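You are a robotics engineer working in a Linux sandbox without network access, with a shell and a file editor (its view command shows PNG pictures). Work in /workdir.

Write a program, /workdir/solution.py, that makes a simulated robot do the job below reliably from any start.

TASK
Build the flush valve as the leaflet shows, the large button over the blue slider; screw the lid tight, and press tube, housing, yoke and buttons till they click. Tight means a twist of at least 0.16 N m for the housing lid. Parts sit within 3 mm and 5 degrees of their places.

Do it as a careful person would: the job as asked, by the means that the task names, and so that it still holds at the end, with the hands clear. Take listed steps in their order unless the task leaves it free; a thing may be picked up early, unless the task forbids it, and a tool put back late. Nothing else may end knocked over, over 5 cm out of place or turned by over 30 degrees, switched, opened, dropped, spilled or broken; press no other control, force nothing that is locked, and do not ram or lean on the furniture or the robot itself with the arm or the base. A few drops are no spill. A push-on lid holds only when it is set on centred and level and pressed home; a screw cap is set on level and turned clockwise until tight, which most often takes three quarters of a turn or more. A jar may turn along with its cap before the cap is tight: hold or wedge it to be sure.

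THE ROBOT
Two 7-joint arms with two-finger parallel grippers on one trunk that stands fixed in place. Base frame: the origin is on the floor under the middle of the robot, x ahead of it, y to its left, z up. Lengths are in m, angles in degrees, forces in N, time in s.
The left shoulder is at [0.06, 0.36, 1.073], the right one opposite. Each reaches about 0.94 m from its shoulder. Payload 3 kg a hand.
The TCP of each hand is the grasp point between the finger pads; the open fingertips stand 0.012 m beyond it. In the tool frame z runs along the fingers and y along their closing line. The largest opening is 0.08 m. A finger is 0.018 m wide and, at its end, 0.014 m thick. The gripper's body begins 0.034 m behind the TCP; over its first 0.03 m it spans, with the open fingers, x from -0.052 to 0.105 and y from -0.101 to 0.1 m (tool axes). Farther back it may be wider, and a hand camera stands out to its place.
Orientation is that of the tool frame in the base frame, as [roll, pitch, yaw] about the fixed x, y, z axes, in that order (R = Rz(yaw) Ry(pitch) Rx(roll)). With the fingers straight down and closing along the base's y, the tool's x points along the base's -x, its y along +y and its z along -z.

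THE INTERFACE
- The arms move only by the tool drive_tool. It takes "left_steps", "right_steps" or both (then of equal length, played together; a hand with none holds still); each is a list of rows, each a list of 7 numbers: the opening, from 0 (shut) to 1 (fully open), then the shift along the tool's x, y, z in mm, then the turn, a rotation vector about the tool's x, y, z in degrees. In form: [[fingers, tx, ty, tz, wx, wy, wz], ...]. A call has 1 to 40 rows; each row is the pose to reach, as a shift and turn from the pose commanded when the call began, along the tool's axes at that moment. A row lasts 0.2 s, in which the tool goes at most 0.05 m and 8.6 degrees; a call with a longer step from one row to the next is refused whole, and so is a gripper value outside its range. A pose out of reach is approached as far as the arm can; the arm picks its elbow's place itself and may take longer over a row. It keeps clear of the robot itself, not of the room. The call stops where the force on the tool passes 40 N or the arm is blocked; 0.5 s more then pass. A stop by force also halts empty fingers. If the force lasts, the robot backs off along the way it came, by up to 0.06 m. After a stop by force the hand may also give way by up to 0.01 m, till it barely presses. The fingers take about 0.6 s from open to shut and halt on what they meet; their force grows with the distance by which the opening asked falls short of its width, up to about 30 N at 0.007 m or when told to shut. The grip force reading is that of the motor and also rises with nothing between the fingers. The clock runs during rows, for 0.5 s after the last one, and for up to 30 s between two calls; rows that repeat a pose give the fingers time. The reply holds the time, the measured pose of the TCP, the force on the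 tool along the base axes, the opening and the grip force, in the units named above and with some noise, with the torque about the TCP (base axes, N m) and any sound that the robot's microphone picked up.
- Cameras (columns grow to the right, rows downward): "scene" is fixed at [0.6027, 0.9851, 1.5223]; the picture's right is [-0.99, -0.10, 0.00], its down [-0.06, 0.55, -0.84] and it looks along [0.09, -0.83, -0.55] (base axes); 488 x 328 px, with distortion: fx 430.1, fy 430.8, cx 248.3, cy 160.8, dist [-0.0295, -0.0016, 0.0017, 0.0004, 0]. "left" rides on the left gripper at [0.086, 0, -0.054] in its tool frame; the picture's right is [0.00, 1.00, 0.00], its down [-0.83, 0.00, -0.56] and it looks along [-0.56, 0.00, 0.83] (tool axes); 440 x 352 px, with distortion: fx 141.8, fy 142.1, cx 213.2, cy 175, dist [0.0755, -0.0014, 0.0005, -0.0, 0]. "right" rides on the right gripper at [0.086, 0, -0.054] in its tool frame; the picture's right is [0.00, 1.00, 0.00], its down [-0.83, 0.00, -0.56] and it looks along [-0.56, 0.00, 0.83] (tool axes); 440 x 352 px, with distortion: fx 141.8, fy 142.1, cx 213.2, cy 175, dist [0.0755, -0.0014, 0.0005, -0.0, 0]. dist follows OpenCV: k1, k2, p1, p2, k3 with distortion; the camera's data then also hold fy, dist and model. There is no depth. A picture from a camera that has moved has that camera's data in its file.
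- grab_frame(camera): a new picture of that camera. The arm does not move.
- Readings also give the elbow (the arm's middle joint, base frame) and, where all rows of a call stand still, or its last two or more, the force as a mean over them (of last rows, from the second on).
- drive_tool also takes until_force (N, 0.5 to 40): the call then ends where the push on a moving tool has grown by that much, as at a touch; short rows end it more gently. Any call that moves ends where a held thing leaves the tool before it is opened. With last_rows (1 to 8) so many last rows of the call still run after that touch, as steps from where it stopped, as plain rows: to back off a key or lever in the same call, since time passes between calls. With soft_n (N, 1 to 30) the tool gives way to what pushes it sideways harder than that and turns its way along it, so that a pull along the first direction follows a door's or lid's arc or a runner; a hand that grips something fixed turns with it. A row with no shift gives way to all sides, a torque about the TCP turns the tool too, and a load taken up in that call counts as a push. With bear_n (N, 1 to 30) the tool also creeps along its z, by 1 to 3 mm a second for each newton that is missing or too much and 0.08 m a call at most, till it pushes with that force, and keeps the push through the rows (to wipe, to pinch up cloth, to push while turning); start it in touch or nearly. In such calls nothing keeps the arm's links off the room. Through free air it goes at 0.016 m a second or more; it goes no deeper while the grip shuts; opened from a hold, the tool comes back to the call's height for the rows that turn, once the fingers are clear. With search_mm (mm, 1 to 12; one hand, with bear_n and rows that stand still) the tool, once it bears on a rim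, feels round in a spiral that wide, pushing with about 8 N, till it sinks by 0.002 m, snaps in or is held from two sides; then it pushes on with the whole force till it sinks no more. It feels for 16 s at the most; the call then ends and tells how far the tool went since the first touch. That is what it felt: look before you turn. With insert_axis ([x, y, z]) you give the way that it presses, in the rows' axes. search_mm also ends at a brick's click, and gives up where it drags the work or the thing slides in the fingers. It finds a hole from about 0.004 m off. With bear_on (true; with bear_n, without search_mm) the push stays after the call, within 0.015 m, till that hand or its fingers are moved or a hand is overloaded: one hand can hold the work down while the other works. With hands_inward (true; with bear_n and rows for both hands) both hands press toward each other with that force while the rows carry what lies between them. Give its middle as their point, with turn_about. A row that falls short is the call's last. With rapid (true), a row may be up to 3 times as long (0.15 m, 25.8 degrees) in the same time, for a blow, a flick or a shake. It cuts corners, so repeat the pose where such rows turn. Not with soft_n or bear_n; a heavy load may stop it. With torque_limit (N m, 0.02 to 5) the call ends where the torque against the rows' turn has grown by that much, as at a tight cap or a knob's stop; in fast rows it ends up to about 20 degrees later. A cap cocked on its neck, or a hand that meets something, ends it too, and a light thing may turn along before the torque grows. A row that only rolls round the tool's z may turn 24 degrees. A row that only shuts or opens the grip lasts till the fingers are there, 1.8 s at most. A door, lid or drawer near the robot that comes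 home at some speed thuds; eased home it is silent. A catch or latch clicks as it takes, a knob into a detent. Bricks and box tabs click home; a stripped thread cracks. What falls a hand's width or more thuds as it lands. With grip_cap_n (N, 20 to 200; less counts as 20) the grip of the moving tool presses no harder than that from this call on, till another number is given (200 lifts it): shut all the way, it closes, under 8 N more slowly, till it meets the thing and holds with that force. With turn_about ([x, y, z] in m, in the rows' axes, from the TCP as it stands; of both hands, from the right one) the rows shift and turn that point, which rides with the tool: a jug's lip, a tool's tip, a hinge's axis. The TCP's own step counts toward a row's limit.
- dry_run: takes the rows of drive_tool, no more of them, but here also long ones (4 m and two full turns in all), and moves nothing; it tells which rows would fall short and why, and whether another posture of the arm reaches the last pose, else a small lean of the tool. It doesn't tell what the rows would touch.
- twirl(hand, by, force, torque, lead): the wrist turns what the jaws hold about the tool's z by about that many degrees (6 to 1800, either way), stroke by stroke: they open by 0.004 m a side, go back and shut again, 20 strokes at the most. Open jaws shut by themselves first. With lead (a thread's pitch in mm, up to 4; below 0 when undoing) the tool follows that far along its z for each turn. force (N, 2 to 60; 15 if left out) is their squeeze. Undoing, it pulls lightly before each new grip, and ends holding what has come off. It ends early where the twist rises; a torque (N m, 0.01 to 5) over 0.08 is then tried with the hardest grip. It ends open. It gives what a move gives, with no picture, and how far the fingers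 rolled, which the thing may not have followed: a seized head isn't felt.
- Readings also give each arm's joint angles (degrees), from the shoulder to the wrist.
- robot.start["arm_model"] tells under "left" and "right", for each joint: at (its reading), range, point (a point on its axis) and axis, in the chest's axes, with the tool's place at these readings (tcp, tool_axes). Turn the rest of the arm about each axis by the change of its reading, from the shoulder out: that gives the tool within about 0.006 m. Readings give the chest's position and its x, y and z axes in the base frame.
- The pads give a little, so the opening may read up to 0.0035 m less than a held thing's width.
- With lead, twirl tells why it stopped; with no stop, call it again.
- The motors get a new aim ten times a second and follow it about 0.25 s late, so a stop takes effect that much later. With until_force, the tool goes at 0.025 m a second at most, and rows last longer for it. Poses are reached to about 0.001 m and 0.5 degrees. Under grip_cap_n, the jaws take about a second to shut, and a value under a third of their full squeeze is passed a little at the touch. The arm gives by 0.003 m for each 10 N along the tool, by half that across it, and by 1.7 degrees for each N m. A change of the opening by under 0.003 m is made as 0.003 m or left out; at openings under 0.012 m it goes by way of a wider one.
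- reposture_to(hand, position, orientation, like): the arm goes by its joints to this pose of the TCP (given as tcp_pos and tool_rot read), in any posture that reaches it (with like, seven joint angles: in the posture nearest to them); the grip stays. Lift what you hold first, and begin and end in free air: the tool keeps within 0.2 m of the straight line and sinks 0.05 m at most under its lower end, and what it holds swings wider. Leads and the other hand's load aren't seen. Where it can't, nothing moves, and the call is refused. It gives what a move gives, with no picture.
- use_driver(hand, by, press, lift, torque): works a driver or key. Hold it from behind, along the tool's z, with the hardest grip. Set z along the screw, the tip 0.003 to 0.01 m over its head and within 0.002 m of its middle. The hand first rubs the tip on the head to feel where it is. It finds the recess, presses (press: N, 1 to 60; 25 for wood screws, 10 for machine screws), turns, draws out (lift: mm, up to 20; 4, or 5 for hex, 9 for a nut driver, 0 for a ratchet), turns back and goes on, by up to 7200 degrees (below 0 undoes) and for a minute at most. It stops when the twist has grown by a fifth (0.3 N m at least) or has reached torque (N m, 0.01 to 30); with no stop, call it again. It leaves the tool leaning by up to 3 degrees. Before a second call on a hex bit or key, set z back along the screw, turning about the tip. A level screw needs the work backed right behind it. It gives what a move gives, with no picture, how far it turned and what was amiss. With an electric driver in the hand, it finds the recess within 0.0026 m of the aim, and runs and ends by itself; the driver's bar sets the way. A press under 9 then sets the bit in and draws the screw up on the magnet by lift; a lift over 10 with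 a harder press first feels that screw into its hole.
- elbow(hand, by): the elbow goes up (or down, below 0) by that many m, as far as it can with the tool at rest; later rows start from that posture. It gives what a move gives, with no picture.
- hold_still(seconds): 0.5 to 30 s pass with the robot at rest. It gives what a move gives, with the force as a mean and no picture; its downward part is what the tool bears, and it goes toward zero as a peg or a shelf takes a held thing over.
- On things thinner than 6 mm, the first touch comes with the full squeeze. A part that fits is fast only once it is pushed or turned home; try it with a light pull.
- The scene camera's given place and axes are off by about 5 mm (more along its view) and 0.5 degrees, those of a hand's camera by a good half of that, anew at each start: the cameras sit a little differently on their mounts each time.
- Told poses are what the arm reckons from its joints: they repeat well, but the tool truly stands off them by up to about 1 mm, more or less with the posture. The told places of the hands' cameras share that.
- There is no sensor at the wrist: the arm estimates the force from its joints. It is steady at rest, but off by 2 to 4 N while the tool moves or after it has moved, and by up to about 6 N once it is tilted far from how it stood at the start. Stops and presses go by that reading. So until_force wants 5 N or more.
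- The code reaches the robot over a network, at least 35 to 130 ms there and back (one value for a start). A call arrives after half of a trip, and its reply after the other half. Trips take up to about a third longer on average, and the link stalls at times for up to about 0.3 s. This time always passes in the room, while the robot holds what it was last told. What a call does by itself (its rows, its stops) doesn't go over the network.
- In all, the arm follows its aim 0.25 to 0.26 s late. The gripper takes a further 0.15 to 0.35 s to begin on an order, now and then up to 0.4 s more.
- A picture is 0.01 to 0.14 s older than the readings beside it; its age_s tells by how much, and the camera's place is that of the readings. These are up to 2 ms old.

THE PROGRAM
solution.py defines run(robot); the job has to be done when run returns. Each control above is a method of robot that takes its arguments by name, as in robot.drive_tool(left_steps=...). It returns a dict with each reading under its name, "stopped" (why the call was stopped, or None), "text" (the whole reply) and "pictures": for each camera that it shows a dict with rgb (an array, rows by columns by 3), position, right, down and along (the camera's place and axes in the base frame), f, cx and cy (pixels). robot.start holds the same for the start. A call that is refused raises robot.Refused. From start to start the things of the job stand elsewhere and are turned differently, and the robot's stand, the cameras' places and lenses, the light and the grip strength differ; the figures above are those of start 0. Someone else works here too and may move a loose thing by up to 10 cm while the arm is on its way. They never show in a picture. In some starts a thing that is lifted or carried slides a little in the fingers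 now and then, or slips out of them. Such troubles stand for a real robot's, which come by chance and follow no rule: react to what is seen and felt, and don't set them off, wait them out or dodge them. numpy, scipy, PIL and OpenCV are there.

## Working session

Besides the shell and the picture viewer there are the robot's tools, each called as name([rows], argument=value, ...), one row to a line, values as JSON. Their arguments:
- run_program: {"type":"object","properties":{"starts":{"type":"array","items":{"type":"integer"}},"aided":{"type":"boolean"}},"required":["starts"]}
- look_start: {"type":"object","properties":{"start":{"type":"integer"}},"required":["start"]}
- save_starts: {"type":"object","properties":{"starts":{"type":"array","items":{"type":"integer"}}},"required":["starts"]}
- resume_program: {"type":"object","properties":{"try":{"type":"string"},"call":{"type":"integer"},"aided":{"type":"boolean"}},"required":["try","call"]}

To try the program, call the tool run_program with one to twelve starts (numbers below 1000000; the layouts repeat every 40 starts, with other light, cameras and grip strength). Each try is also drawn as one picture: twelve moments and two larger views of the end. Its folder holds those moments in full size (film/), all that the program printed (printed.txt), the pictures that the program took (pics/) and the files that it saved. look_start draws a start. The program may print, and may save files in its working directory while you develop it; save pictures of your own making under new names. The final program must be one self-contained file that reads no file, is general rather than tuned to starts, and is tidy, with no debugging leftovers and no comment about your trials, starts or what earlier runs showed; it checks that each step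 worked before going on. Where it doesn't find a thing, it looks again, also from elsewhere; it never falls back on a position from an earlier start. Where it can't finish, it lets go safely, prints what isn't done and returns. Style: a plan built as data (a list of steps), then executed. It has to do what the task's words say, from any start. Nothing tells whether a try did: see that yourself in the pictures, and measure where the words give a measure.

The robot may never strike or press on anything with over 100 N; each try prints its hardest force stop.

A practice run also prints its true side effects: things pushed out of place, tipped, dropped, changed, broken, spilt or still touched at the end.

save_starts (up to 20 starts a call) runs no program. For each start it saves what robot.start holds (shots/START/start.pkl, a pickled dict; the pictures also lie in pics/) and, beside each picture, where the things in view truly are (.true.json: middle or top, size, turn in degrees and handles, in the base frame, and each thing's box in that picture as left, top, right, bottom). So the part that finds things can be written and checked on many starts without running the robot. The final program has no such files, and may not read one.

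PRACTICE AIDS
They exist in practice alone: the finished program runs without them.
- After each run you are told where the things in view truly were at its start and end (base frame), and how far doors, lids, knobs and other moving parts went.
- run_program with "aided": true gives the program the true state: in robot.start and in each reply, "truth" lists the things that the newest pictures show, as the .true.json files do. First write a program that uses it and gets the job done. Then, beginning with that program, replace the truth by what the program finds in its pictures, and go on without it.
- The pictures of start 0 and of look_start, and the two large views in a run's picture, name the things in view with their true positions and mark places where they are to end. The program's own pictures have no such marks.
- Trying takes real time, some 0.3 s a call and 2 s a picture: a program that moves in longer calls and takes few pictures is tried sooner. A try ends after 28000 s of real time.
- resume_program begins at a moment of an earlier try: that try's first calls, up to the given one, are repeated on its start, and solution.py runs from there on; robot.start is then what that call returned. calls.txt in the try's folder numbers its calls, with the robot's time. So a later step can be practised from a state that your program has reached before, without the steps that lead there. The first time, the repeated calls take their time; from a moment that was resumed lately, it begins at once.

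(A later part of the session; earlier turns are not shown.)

```bash
cd /workdir; for s in 40 41 43 44 45 46 47 48 49 50 51 52; do echo "== $s: $(ls runs/021_start$s | tr '\n' ' ') $(wc -l < runs/021_start$s/trace.txt 2>/dev/null)"; done; grep -v '^   #' runs/021_start45/trace.txt | cut -c1-220
```

```text
== 40: pics printed.txt solution.py trace.txt  17
== 41: pics printed.txt solution.py trace.txt  17
== 43: calls.txt film film.png pics printed.txt solution.py trace.txt  17
== 44: pics printed.txt solution.py trace.txt  31
== 45: calls.txt film film.png pics printed.txt rec.pkl solution.py trace.txt  282
== 46: calls.txt film film.png pics printed.txt rec.pkl solution.py trace.txt  157
== 47: pics printed.txt solution.py trace.txt  17
== 48: pics printed.txt solution.py trace.txt  17
== 49: pics printed.txt solution.py trace.txt  17
== 50: calls.txt film film.png pics printed.txt rec.pkl solution.py trace.txt  413
== 51: pics printed.txt solution.py trace.txt  17
== 52: pics printed.txt solution.py trace.txt  17
SURVEY  cpu1
  fit0 v28x12 stand..post #2 at[0.8345, -0.3774, 0.748] -120.3 moved[1.8, 0.7, 0.0][0.0, 0.0, -0.3] sup[0.71, 0.76, 0.8, 0.77] err[1.5, 0.6, -0.1] yaw-0 tilt0
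  fit0 v28x12 seat at[0.7242, -0.0647, 0.74] -109.8 moved[0.2, -0.7, 0.0][0.0, 0.0, -4.8] sup[0.71] err[0.2, 0.3, 0.2] yaw0 tilt0
  fit0 v28x12 housing at[0.699, 0.1462, 0.74] -71.7 moved[1.0, 0.2, 0.0][0.0, 0.0, -1.7] sup[0.72] err[-1.0, 0.2, -0.4] yaw0 tilt0
  fit0 v28x12 yoke at[0.7069, -0.4626, 0.74] -66.8 moved[0.9, -0.6, 0.0][0.0, 0.0, 1.2] sup[0.76] err[0.9, 0.4, 0.4] yaw0 tilt0
  fit0 v28x12 lid at[0.6885, 0.2852, 0.74] -90.0 moved[-1.5, 3.2, 0.0][0.0, 0.0, 0.0] sup[0.74] err[-2.5, 1.2, -0.6] yaw21 tilt0
  fit0 v28x12 float at[0.5853, 0.0722, 0.74] -90.0 moved[-4.7, -1.8, 0.0][0.0, 0.0, 0.0] sup[0.88] err[-0.7, 0.2, -0.5] yaw36 tilt0
  fit0 v28x12 seal at[0.5843, -0.0248, 0.74] -90.0 moved[-1.7, -0.8, 0.0][0.0, 0.0, 0.0] sup[0.79] err[0.3, 0.2, -0.5] yaw-13 tilt0
  fit0 v28x12 blue slider at[0.6485, -0.2427, 0.74] -117.7 moved[-1.5, -0.7, 0.0][0.0, 0.0, 2.3] sup[0.74] err[1.5, 0.3, -0.2] yaw0 tilt0
  fit0 v28x12 green slider at[0.5581, -0.2257, 0.74] -99.4 moved[-1.9, 0.3, 0.0][0.0, 0.0, -9.4] sup[0.9] err[1.1, -0.7, -0.2] yaw1 tilt0
  fit0 v28x12 large button at[0.7292, -0.2458, 0.74] -68.8 moved[-0.8, 0.2, 0.0][0.0, 0.0, 6.2] sup[0.76] err[1.2, 0.2, -0.0] yaw0 tilt0
  fit0 v28x12 small button at[0.6644, -0.3227, 0.74] -65.7 moved[0.4, 1.3, 0.0][0.0, 0.0, -5.7] sup[0.87] err[1.4, 0.3, -0.0] yaw-1 tilt0
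  cam [1.6, -0.4, 0.8] [-0.07, -0.13, -0.24]
MAKE_ROOM  cpu49
INSPECT  cpu49
  fit1 v34x3 seat at[0.7248, -0.0654, 0.74] -110.3 moved[0.6, -0.7, 0.0][0.0, 0.0, -0.5] sup[0.74] err[0.8, -0.4, 0.2] yaw-0 tilt0
  cam [1.3, -0.9, 0.9] [-0.17, -0.08, -0.22]
TAKE seal right cost 0.3 lean 0 cpu50
  fit2 v37x1 seal at[0.585, -0.0248, 0.74] -90.0 moved[0.7, -0.0, 0.0][0.0, 0.0, 0.0] sup[0.87] err[1.0, 0.2, -0.5] yaw-13 tilt0
  fit3 v39x1 seal at[0.5848, -0.025, 0.74] -90.0 moved[-0.2, -0.2, 0.0][0.0, 0.0, 0.0] sup[0.78] err[0.8, -0.0, -0.5] yaw-13 tilt0
  fit4 v43x1 seal at[0.5846, -0.0247, 0.7399] -90.1 moved[-0.2, 0.3, -0.1][0.2, -0.3, -0.0] sup[0.52] err[0.6, 0.3, -0.6] yaw-14 tilt0
INSERT seal cpu50
  fit5 v46x1 seal at[0.7245, -0.065, 0.7904] -95.0 moved[-0.2, 0.3, -0.1][0.2, -0.4, 0.0] sup[0.45] err[0.5, 0.0, -1.1] yaw-14 tilt0
  fit6 v46x1 seat at[0.7249, -0.0656, 0.74] -111.1 moved[0.0, -0.2, 0.0][0.0, 0.0, -0.8] sup[0.66] err[0.9, -0.6, 0.2] yaw-1 tilt0
VERIFY seal cpu50
  fit7 v58x3 seat..seal at[0.7259, -0.0649, 0.774] -94.7 moved[1.1, 0.5, 0.0][0.0, 0.0, 0.6] sup[0.64, 0.74] err[0.9, 0.1, -0.5] yaw-14 tilt0
  fit8 v58x3 seat at[0.7258, -0.0652, 0.74] -109.9 moved[-0.1, -0.3, 0.0][0.0, 0.0, -0.2] sup[0.67] err[1.8, -0.2, 0.2] yaw0 tilt0
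  fit8 v58x3 seal at[0.7261, -0.0647, 0.7741] -94.7 moved[0.2, 0.3, 0.1][0.3, -0.1, 0.0] sup[0.74] err[1.1, 0.4, -0.4] yaw-14 tilt0
  cam [1.2, -1.0, 1.0] [-0.19, -0.07, -0.22]
TAKE tube right cost 1.0 lean 16 cpu50
  fit9 v61x1 stand..post #2 at[0.8354, -0.3785, 0.748] -120.6 moved[1.2, -1.4, 0.0][0.0, 0.0, -0.4] sup[0.42, 0.77, 0.66, 0.74] err[2.4, -0.5, -0.1] yaw-1 tilt0
  fit10 v63x1 stand..post #2 at[0.8349, -0.3784, 0.748] -120.3 moved[-0.8, 0.3, 0.0][0.0, 0.0, 0.3] sup[0.44, 0.76, 0.8, 0.81] err[1.9, -0.4, -0.1] yaw-0 tilt0
  fit11 v67x1 tube at[0.8935, -0.2784, 0.7556] -120.2 moved[0.3, 0.4, -0.4][-0.2, 0.1, 0.0] sup[0.58] err[1.7, -1.3, -0.4] yaw-0 tilt0
INSERT tube cpu51
  fit12 v70x1 tube at[0.7259, -0.0646, 0.7969] -94.9 moved[0.4, -0.1, -0.4][0.5, 0.1, -0.0] sup[0.69] err[1.6, -0.6, -1.1] yaw0 tilt0
  fit13 v70x1 seat..seal at[0.7266, -0.0647, 0.774] -98.0 moved[0.4, -0.0, 0.0][0.0, 0.0, -3.2] sup[0.76, 0.8] err[1.6, 0.3, -0.5] yaw-17 tilt0
VERIFY tube cpu51
  fit14 v86x3 seat..tube at[0.7255, -0.0641, 0.778] -95.4 moved[-0.6, 0.6, 0.0][0.0, 0.0, -0.6] sup[0.71, 0.81, 0.72] err[1.5, -0.1, -0.0] yaw-1 tilt0
  fit15 v86x3 seat..seal at[0.7257, -0.064, 0.774] -95.3 moved[0.2, 0.1, 0.0][0.0, 0.0, 0.0] sup[0.72, 0.81] err[1.7, 0.0, -0.5] yaw-14 tilt0
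  fit15 v86x3 tube at[0.7254, -0.0641, 0.777] -95.4 moved[-0.1, -0.1, -1.0][0.1, 0.1, -0.0] sup[0.79] err[1.4, -0.2, -1.0] yaw-1 tilt0
  cam [1.2, -1.1, 1.0] [-0.18, -0.07, -0.22]
TAKE float right cost 1.0 lean 0 cpu51
  fit16 v88x1 float at[0.5868, 0.0725, 0.74] -90.0 moved[1.5, 0.3, 0.0][0.0, 0.0, 0.0] sup[0.89] err[0.8, 0.5, -0.5] yaw36 tilt0
  fit17 v90x1 float at[0.5864, 0.0728, 0.74] -90.0 moved[-0.4, 0.2, 0.0][0.0, 0.0, 0.0] sup[0.82] err[0.4, 0.8, -0.5] yaw36 tilt0
  fit18 v94x1 float at[0.5867, 0.0734, 0.74] -90.1 moved[0.1, 0.2, -0.0][0.2, 0.0, -0.0] sup[0.67] err[0.6, -0.6, -0.5] yaw36 tilt0
INSERT float cpu52
  fit19 v97x1 float at[0.7264, -0.0635, 0.8813] -110.3 moved[0.8, -0.2, -0.4][-0.2, 0.1, -0.0] sup[0.78] err[1.5, -0.5, -1.2] yaw36 tilt1
  fit20 v97x1 seat..tube at[0.7255, -0.0642, 0.778] -94.7 moved[0.1, -0.1, 0.0][0.0, 0.0, 0.6] sup[0.77, 0.81, 0.55] err[1.5, -0.2, -0.0] yaw-1 tilt0
VERIFY float cpu52
  fit21 v109x3 seat..float at[0.7254, -0.064, 0.796] -109.2 moved[-0.0, 0.1, 0.0][0.0, 0.0, 1.2] sup[0.74, 0.91, 0.71, 0.86] err[1.4, -0.0, -0.5] yaw37 tilt0
  fit22 v109x3 seat..tube at[0.7254, -0.064, 0.778] -94.2 moved[-0.0, 0.1, 0.0][0.0, 0.0, -0.0] sup[0.74, 0.92, 0.71] err[1.4, 0.0, -0.0] yaw-0 tilt0
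  fit22 v109x3 float at[0.7257, -0.0642, 0.7949] -109.2 moved[0.3, -0.2, -1.1][0.3, 0.1, 0.0] sup[0.9] err[1.6, -0.2, -1.6] yaw37 tilt0
  cam [1.2, -1.0, 1.0] [-0.17, -0.06, -0.21]
TAKE housing right cost 0.7 lean 8 cpu52
  fit23 v112x1 housing at[0.701, 0.1461, 0.74] -72.3 moved[2.0, -0.1, 0.0][0.0, 0.0, -0.6] sup[0.81] err[1.0, 0.1, -0.4] yaw-0 tilt0
  fit24 v114x1 housing at[0.7011, 0.146, 0.74] -72.1 moved[0.1, -0.1, 0.0][0.0, 0.0, 0.2] sup[0.78] err[1.1, -0.0, -0.4] yaw-0 tilt0
  fit25 v118x1 housing at[0.7008, 0.1464, 0.7407] -72.0 moved[-0.3, 0.7, 0.7][0.5, -0.1, 0.0] sup[0.6] err[0.4, 0.3, 0.3] yaw0 tilt0
INSERT housing cpu53
  fit26 v121x1 housing at[0.7255, -0.0631, 0.8824] -109.4 moved[-0.1, 0.7, 0.1][0.1, -0.1, 0.0] sup[0.59] err[0.3, 0.9, 0.0] yaw1 tilt0
  fit27 v121x1 seat..float at[0.7254, -0.0643, 0.796] -104.7 moved[-0.3, -0.1, 0.0][0.0, 0.0, 4.5] sup[0.73, 0.9, 0.5, 0.85] err[1.4, -0.3, -0.5] yaw41 tilt0
VERIFY housing cpu53
  fit28 v134x3 seat..housing at[0.7268, -0.0647, 0.774] -109.6 moved[1.5, -0.3, 0.0][0.0, 0.0, -0.3] sup[0.74, 0.0, 0.49, 0.14, 0.7] err[0.8, 0.3, -0.4] yaw0 tilt0
  fit29 v134x3 seat..float at[0.727, -0.0646, 0.796] -110.6 moved[-0.2, 0.0, 0.0][0.0, 0.0, -1.1] sup[0.74, 0.0, 0.52, 0.06] err[1.0, -0.6, -0.5] yaw35 tilt0
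  fit29 v134x3 housing at[0.7269, -0.0646, 0.7737] -109.5 moved[0.1, 0.1, -0.3][0.0, 0.1, 0.1] sup[0.7] err[0.8, 0.4, -0.6] yaw0 tilt0
  cam [1.2, -0.8, 1.1] [-0.13, -0.06, -0.21]
TAKE lid left cost 3.4 lean 0 cpu54
  fit30 v138x1 lid at[0.6896, 0.2841, 0.74] -90.0 moved[1.0, -1.1, 0.0][0.0, 0.0, 0.0] sup[0.92] err[-1.4, 0.1, -0.6] yaw21 tilt0
  fit31 v140x1 lid at[0.6899, 0.2842, 0.74] -90.0 moved[0.3, 0.1, 0.0][0.0, 0.0, 0.0] sup[0.85] err[-1.1, 0.2, -0.6] yaw21 tilt0
  fit32 v144x1 lid at[0.6894, 0.2834, 0.7398] -89.7 moved[-0.1, -0.8, -0.2][0.0, 0.0, -0.0] sup[0.77] err[-0.6, -1.6, -0.8] yaw21 tilt0
SET_DOWN   cpu54
  fit33 v147x1 lid at[0.6, 0.1997, 0.7595] -104.9 moved[-0.2, -0.2, -0.4][0.0, 0.5, -0.0] sup[0.72] err[-1.0, -1.3, -1.1] yaw21 tilt0
TAKE lid right cost 0.3 lean 0 cpu54
  fit34 v155x1 lid at[0.6018, 0.2011, 0.74] -104.9 moved[1.8, 1.4, 0.0][0.0, 0.0, 0.0] sup[0.84] err[0.8, 0.1, -0.6] yaw21 tilt0
  fit35 v157x1 lid at[0.6021, 0.201, 0.74] -104.9 moved[0.3, -0.0, 0.0][0.0, 0.0, 0.0] sup[0.78] err[1.1, 0.0, -0.6] yaw21 tilt0
  fit36 v161x1 lid at[0.602, 0.2006, 0.7397] -105.0 moved[-0.1, 0.3, -0.3][0.7, 0.2, 0.0] sup[0.76] err[0.9, -0.3, -0.9] yaw21 tilt0
INSERT lid cpu55
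!!MISHAP the right arm did not arrive (stopped in row 13 (right hand): the held thing left the tool; the commanded pose is now the measured one)
INSERT lid cpu55
!!MISHAP the lid is not where it was
RELOCATE lid cpu55
  fit37 v173x4 lid at[0.6514, 0.0056, 0.74] 0.0 moved[-2.0, 2.0, 0.0][0.0, 0.0, 0.0] sup[0.68] err[1.4, -0.4, -0.6] yaw43 tilt180
TAKE lid right cost 0.3 lean 0 cpu55
  fit38 v175x1 lid at[0.6515, 0.0061, 0.74] 0.0 moved[0.1, 0.5, 0.0][0.0, 0.0, 0.0] sup[0.57] err[1.5, 0.1, -0.6] yaw43 tilt180
  fit39 v177x1 lid at[0.652, 0.0056, 0.74] 0.0 moved[0.5, -0.5, 0.0][0.0, 0.0, 0.0] sup[0.55] err[2.0, -0.4, -0.6] yaw43 tilt180
  fit40 v181x1 lid at[0.6528, 0.0055, 0.7403] 0.3 moved[0.4, -0.2, 0.3][-0.5, -0.4, 0.0] sup[0.45] err[0.7, -0.4, -0.3] yaw43 tilt180
INSERT lid cpu56
  fit41 v184x1 lid at[0.7264, -0.0648, 0.8821] -4.7 moved[0.0, 0.2, -0.1][-0.0, -0.0, 0.0] sup[0.48] err[1.4, -0.7, -0.5] yaw43 tilt179
  fit42 v184x1 seat..housing at[0.7267, -0.0638, 0.774] -109.6 moved[-0.2, 0.8, 0.0][0.0, 0.0, -0.0] sup[0.69, 0.0, 0.06, 0.07, 0.68] err[0.7, 1.2, -0.4] yaw0 tilt0
VERIFY lid cpu56
  fit43 v200x3 seat..lid at[0.7289, -0.0638, 0.861] -6.4 moved[2.0, 0.8, 0.0][0.0, 0.0, -1.9] sup[0.71, 0.0, 0.67, 0.3, 0.65, 0.31] err[1.9, 1.2, -3.6] yaw42 tilt180
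  fit44 v200x3 seat..housing at[0.7291, -0.0637, 0.774] -111.4 moved[0.3, 0.0, 0.0][0.0, 0.0, 0.1] sup[0.75, 0.0, 0.59, 0.36, 0.61] err[1.1, 0.3, -0.4] yaw-0 tilt0
  fit44 v200x3 lid at[0.728, -0.0645, 0.8647] -6.4 moved[-0.9, -0.7, 3.7][0.3, -0.5, -0.0] sup[0.52] err[0.9, 0.5, 0.1] yaw42 tilt180
  cam [1.1, -0.8, 1.1] [-0.12, -0.06, -0.21]
!!MISHAP the lid does not sit right
TAKE lid right cost 0.8 lean 1 cpu57
  fit45 v202x1 lid at[0.7274, -0.0648, 0.8647] -6.4 moved[-0.5, -0.3, 0.0][0.0, 0.0, 0.0] sup[0.59] err[0.4, 0.2, 0.1] yaw42 tilt180
  fit46 v204x1 lid at[0.7279, -0.0646, 0.8647] -6.4 moved[0.5, 0.1, 0.0][0.0, 0.0, 0.0] sup[0.51] err[0.8, 0.3, 0.1] yaw42 tilt180
  fit47 v208x1 lid at[0.7277, -0.0639, 0.8647] -6.5 moved[0.3, 0.6, 0.0][0.2, -0.1, -0.0] sup[0.49] err[1.6, 0.1, 0.1] yaw42 tilt180
INSERT lid cpu57
  fit48 v211x1 lid at[0.7289, -0.064, 0.8818] -6.5 moved[-0.0, 0.0, 0.0][0.5, -0.1, -0.0] sup[0.44] err[0.8, -0.1, 0.2] yaw42 tilt180
  fit49 v211x1 seat..housing at[0.7289, -0.0646, 0.774] -111.4 moved[-0.2, -0.9, 0.0][0.0, 0.0, -0.1] sup[0.69, 0.0, 0.0, 0.07, 0.57] err[0.9, -0.6, -0.4] yaw-0 tilt0
!!MISHAP the lid did not go in
INSERT lid cpu58
  fit50 v222x1 lid at[0.7288, -0.0638, 0.8818] -6.3 moved[0.1, 0.3, -0.0][0.6, -0.2, -0.0] sup[0.42] err[1.7, 0.1, -0.8] yaw43 tilt180
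  fit51 v222x1 seat..housing at[0.7323, -0.0683, 0.774] -116.0 moved[3.1, -4.6, 0.0][0.0, 0.0, -4.7] sup[0.69, 0.0, 0.04, 0.15, 0.59] err[1.3, -0.3, -0.4] yaw-5 tilt0
!!MISHAP the lid did not go in
FINISH  cpu58
PUT_AWAY  cpu58
SET_DOWN   cpu58
  fit52 v234x1 lid at[0.62, 0.0397, 0.7601] 0.2 moved[0.0, -0.2, -0.1][-1.0, 0.3, 0.0] sup[0.44] err[1.0, 0.9, -1.5] yaw52 tilt177
```

```bash
cd /workdir; sed -n '/INSERT seal/,$p' runs/021_start46/trace.txt | cut -c1-230 | head -70; tail -30 runs/021_start46/printed.txt
```

```text
INSERT seal cpu55
   #46 t75 r n10  p[0.6605, -0.067, 0.8099] F[0.2, 1.4, -0.3] Tz0.03 w0.0258 q7 -33  
  fit5 v47x1 seal at[0.6601, -0.0676, 0.7909] -102.8 moved[-0.4, -0.5, -0.5][-0.2, -0.4, -0.0] sup[0.45] err[1.1, 0.5, -0.6] yaw1 tilt0
  fit6 v47x1 seat at[0.6606, -0.0666, 0.74] -83.8 moved[0.0, 0.6, 0.0][0.0, 0.0, 4.0] sup[0.61] err[0.6, 0.4, 0.2] yaw35 tilt0
   #48 t77 r n3  p[0.6605, -0.0668, 0.8046] F[0.7, 1.2, 1.4] Tz0.12 w0.0258 q7 -33  
   #49 t79 r n5  p[0.6609, -0.0678, 0.8049] F[-0.3, -0.3, -0.5] Tz-0.13 w0.0258 q7 -33  
   #50 t80 r n5  p[0.6605, -0.0669, 0.8044] F[0.5, -1.1, -0.3] Tz0.13 w0.0258 q7 -33  
   #51 t83 r n7 {'until_force': 7} p[0.6605, -0.0669, 0.7961] F[2.2, -0.1, 0.4] Tz0.04 w0.0258 q7 -33  stopped in row 7 (right hand): the force on the tool changed by as muc
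   #52 t84 r n3 {'until_force': 7} p[0.6606, -0.0666, 0.7961] F[1.5, 0.4, -0.5] Tz-0.04 w0.0258 q7 -33  stopped in row 3 (right hand): the force on the tool changed by as muc
   #53 t102 r n6 {'bear_n': 8, 'search_mm': 3} p[0.6635, -0.0669, 0.796] F[-1.7, 0.8, 8.7] Tz-0.09 w0.0258 q7 -31 ['the right tool went since the first touch: [0.0024, -0.0005, 0.0]'] 
   #54 t104 r n3 {'until_force': 7} p[0.6631, -0.0674, 0.7959] F[2.0, -0.1, -1.4] Tz-0.03 w0.0258 q7 -33  stopped in row 3 (right hand): the force on the tool changed by as muc
   #55 t121 r n6 {'bear_n': 8, 'search_mm': 5} p[0.6585, -0.0647, 0.7959] F[-0.7, -3.1, 8.0] Tz0.21 w0.0255 q7 -31 ['the right tool went since the first touch: [-0.0047, 0.0028, -0.0001]'] 
   #56 t123 r n3 {'until_force': 7} p[0.6584, -0.0645, 0.7959] F[1.0, -0.2, 0.6] Tz0.0 w0.0258 q7 -31  stopped in row 3 (right hand): the force on the tool changed by as muc
   #57 t125 r n4  p[0.6573, -0.0646, 0.8094] F[2.0, 0.8, -2.4] Tz0.03 w0.0258 q7 -31  
!!MISHAP the seal did not go in
INSERT seal cpu55
   #58 t127 r n7  p[0.6605, -0.0673, 0.81] F[0.5, 0.4, 0.5] Tz-0.05 w0.0258 q7 -31  
  fit7 v59x1 seal at[0.6599, -0.0682, 0.7908] -102.6 moved[-0.7, -0.8, -0.7][-0.4, -0.7, -0.0] sup[0.44] err[-0.1, -0.1, 0.3] yaw4 tilt1
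  fit8 v59x1 seat at[0.6575, -0.0635, 0.74] -82.4 moved[-3.1, 3.6, 0.0][0.0, 0.0, 5.4] sup[0.57] err[0.5, 0.5, 0.2] yaw35 tilt0
   #60 t129 r n3  p[0.6606, -0.067, 0.8038] F[0.0, 1.4, -1.0] Tz0.01 w0.0258 q7 -31  
   #61 t131 r n7 {'until_force': 7} p[0.6611, -0.0668, 0.795] F[-0.2, -0.6, 0.7] Tz0.11 w0.0258 q7 -31  stopped in row 7 (right hand): the force on the tool changed by as muc
   #62 t133 r n3 {'until_force': 7} p[0.6612, -0.0667, 0.7948] F[-0.9, -0.2, 7.2] Tz0.09 w0.0258 q7 -31  
   #63 t134 r n1  p[0.6612, -0.067, 0.7957] F[-1.1, -0.7, -0.1] Tz0.13 w0.0399 q7 -31  
   #64 t136 r n5  p[0.6609, -0.0672, 0.811] F[0.8, 0.7, -0.6] Tz-0.09 w0.0399 q7 -31  
   #65 t138 r n3  p[0.6609, -0.0674, 0.8164] F[0.4, -0.6, -1.3] Tz-0.03 w0.0399 q7 -30  
VERIFY seal cpu56
   #66 t143 r n20  p[0.661, -0.0667, 0.8195] F[0.6, -0.2, -1.7] Tz0.01 w0.0399 q7 59  
   #68 t145 r n8  p[0.6609, -0.0666, 0.819] F[-0.1, 1.5, -0.3] Tz-0.06 w0.0399 q7 -47  
   #70 t149 r n8  p[0.6607, -0.0672, 0.8185] F[1.8, 0.7, -0.9] Tz-0.02 w0.0399 q7 -154  
  fit9 v71x3 seat..seal at[0.6596, -0.0665, 0.774] -103.7 moved[-1.0, 0.6, 0.0][0.0, 0.0, -0.9] sup[0.29, 0.22] err[5.6, -2.5, -0.5] yaw4 tilt0
  fit10 v71x3 seat at[0.6591, -0.0664, 0.74] -89.0 moved[-0.5, 0.1, 0.0][0.0, 0.0, -0.3] sup[0.31] err[5.1, -3.4, 0.2] yaw29 tilt0
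  fit10 v71x3 seal at[0.6598, -0.0661, 0.7748] -103.7 moved[0.2, 0.4, 0.8][0.1, -0.1, 0.0] sup[0.23] err[5.8, -2.1, 0.3] yaw4 tilt0
  cam [-2.2, 3.9, -0.3] [-0.0, 0.19, -0.0]
!!MISHAP the seal is not where it was
RELOCATE seal cpu56
   #72 t152 r n12  p[0.6597, -0.0659, 0.9701] F[0.9, -1.5, -0.5] Tz-0.04 w0.0399 q7 -172  
   #74 t155 r n7  p[0.6592, -0.0661, 0.9706] F[1.5, 0.8, -0.8] Tz-0.12 w0.0399 q7 -86  
   #76 t158 r n7  p[0.6593, -0.0658, 0.9704] F[1.0, 0.5, -1.1] Tz0.04 w0.0399 q7 -1  
   #78 t160 r n7  p[0.6595, -0.0657, 0.9702] F[1.7, -0.5, 0.3] Tz-0.07 w0.0399 q7 85  
  fit11 v79x4 seal at[0.7434, -0.0639, 0.74] 0.0 moved[1.6, 0.2, 0.0][0.0, 0.0, 0.0] sup[0.0] err[89.4, 0.1, -34.5] yaw108 tilt0
   #80 t166 r n20  p[0.6312, -0.6005, 0.9998] F[0.8, -0.7, -1.2] Tz-0.07 w0.0399 q7 -30  
   #81 t171 l n19  p[0.6997, 0.1501, 0.9499] F[0.3, -0.5, 0.3] Tz-0.04 w0.0802 q7 93  
   #83 t173 l n7  p[0.6995, 0.1505, 0.9499] F[0.9, -2.2, -0.5] Tz0.01 w0.0802 q7 9  
   #85 t176 l n7  p[0.6998, 0.1498, 0.9504] F[-0.4, -1.3, -0.8] Tz-0.05 w0.0802 q7 -75  
   #87 t179 l n7  p[0.6998, 0.15, 0.9504] F[0.4, -0.6, 0.4] Tz-0.11 w0.0802 q7 -158  
   #89 t184 l n20  p[0.6572, 0.4327, 1.0004] F[0.9, -0.7, 0.2] Tz-0.04 w0.0802 q7 -72  
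   #90 t187 l n14  p[0.6308, 0.6014, 0.9999] F[0.4, -1.1, -0.2] Tz0.04 w0.0802 q7 -18  
   #91 t192 r n20  p[0.7009, -0.0998, 0.9499] F[0.1, -0.4, -1.6] Tz0.01 w0.0399 q7 83  
   #93 t195 r n7  p[0.7004, -0.0995, 0.9497] F[0.9, -0.4, -0.5] Tz-0.03 w0.0399 q7 -2  
   #95 t197 r n7  p[0.7008, -0.1, 0.9497] F[0.4, 0.0, -0.3] Tz-0.17 w0.0399 q7 -86  
   #97 t200 r n7  p[0.7004, -0.0999, 0.9498] F[0.5, 0.0, 0.2] Tz-0.03 w0.0399 q7 -171  
   #99 t204 r n12  p[0.7211, -0.3298, 0.9499] F[1.3, -1.1, -0.3] Tz0.05 w0.0399 q7 -174  
   #101 t206 r n7  p[0.7207, -0.3294, 0.9493] F[-0.1, 0.1, -2.1] Tz-0.09 w0.0399 q7 -89  
   #103 t209 r n7  p[0.7211, -0.3296, 0.9498] F[-0.4, -0.8, -2.1] Tz0.07 w0.0399 q7 -4  
   #105 t212 r n7  p[0.721, -0.329, 0.9497] F[1.3, 1.0, -0.9] Tz-0.11 w0.0399 q7 82  
  fit12 v106x12 seal at[0.5737, 0.144, 0.74] 0.0 moved[3.7, -2.0, 0.0][0.0, 0.0, 0.0] sup[0.19] err[-80.3, 208.0, -34.5] yaw108 tilt0
!!MISHAP the seal is not where it was
RELOCATE seal cpu59
   #107 t217 r n13  p[0.6583, -0.0673, 0.9704] F[-0.1, 0.1, -0.9] Tz-0.11 w0.0399 q7 85  
   #109 t220 r n7  p[0.6587, -0.0668, 0.9704] F[0.4, -0.1, 0.5] Tz-0.06 w0.0399 q7 -1  
   #111 t222 r n7  p[0.6589, -0.067, 0.9699] F[0.1, -0.2, -0.6] Tz0.0 w0.0399 q7 -86  
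   #113 t225 r n7  p[0.6591, -0.0671, 0.9703] F[-0.1, 1.1, -3.1] Tz-0.12 w0.0399 q7 -172  
  fit13 v114x4 seal at[0.7439, -0.0652, 0.74] 0.0 moved[2.2, 1.0, 0.0][0.0, 0.0, 0.0] sup[0.0] err[89.9, -1.2, -34.5] yaw108 tilt0
   #115 t230 r n19  p[0.6403, -0.3905, 0.9996] F[-0.1, 1.2, -1.1] Tz-0.02 w0.0399 q7 -83  
   #116 t234 r n15  p[0.63, -0.6002, 0.9997] F[1.7, 1.1, 0.2] Tz-0.16 w0.0399 q7 -25  
   #117 t239 l n19  p[0.6998, 0.1497, 0.949] F[0.9, 0.0, 0.2] Tz-0.03 w0.0802 q7 99  
   #119 t241 l n7  p[0.6997, 0.1494, 0.9486] F[0.9, -1.4, -1.2] Tz0.04 w0.0802 q7 16  
   #121 t244 l n7  p[0.6996, 0.1494, 0.9482] F[-0.8, -1.8, -0.5] Tz-0.03 w0.0802 q7 -68  
   #123 t246 l n7  p[0.6996, 0.1498, 0.9484] F[0.9, -1.1, 0.3] Tz0.0 w0.0802 q7 -152  
   #125 t252 l n20  p[0.6566, 0.4334, 1.0001] F[1.7, -0.8, 0.5] Tz-0.05 w0.0802 q7 -64  
install: the seal did not go in
install: the seal is not where it was
install: the seal is not where it was
install: the seal is not where it was
install: the seal is not where it was
Not done: seal, tube, float, housing, lid, tighten, inspect, post #1, post #2, blue slider, green slider, yoke, large button, small button
```

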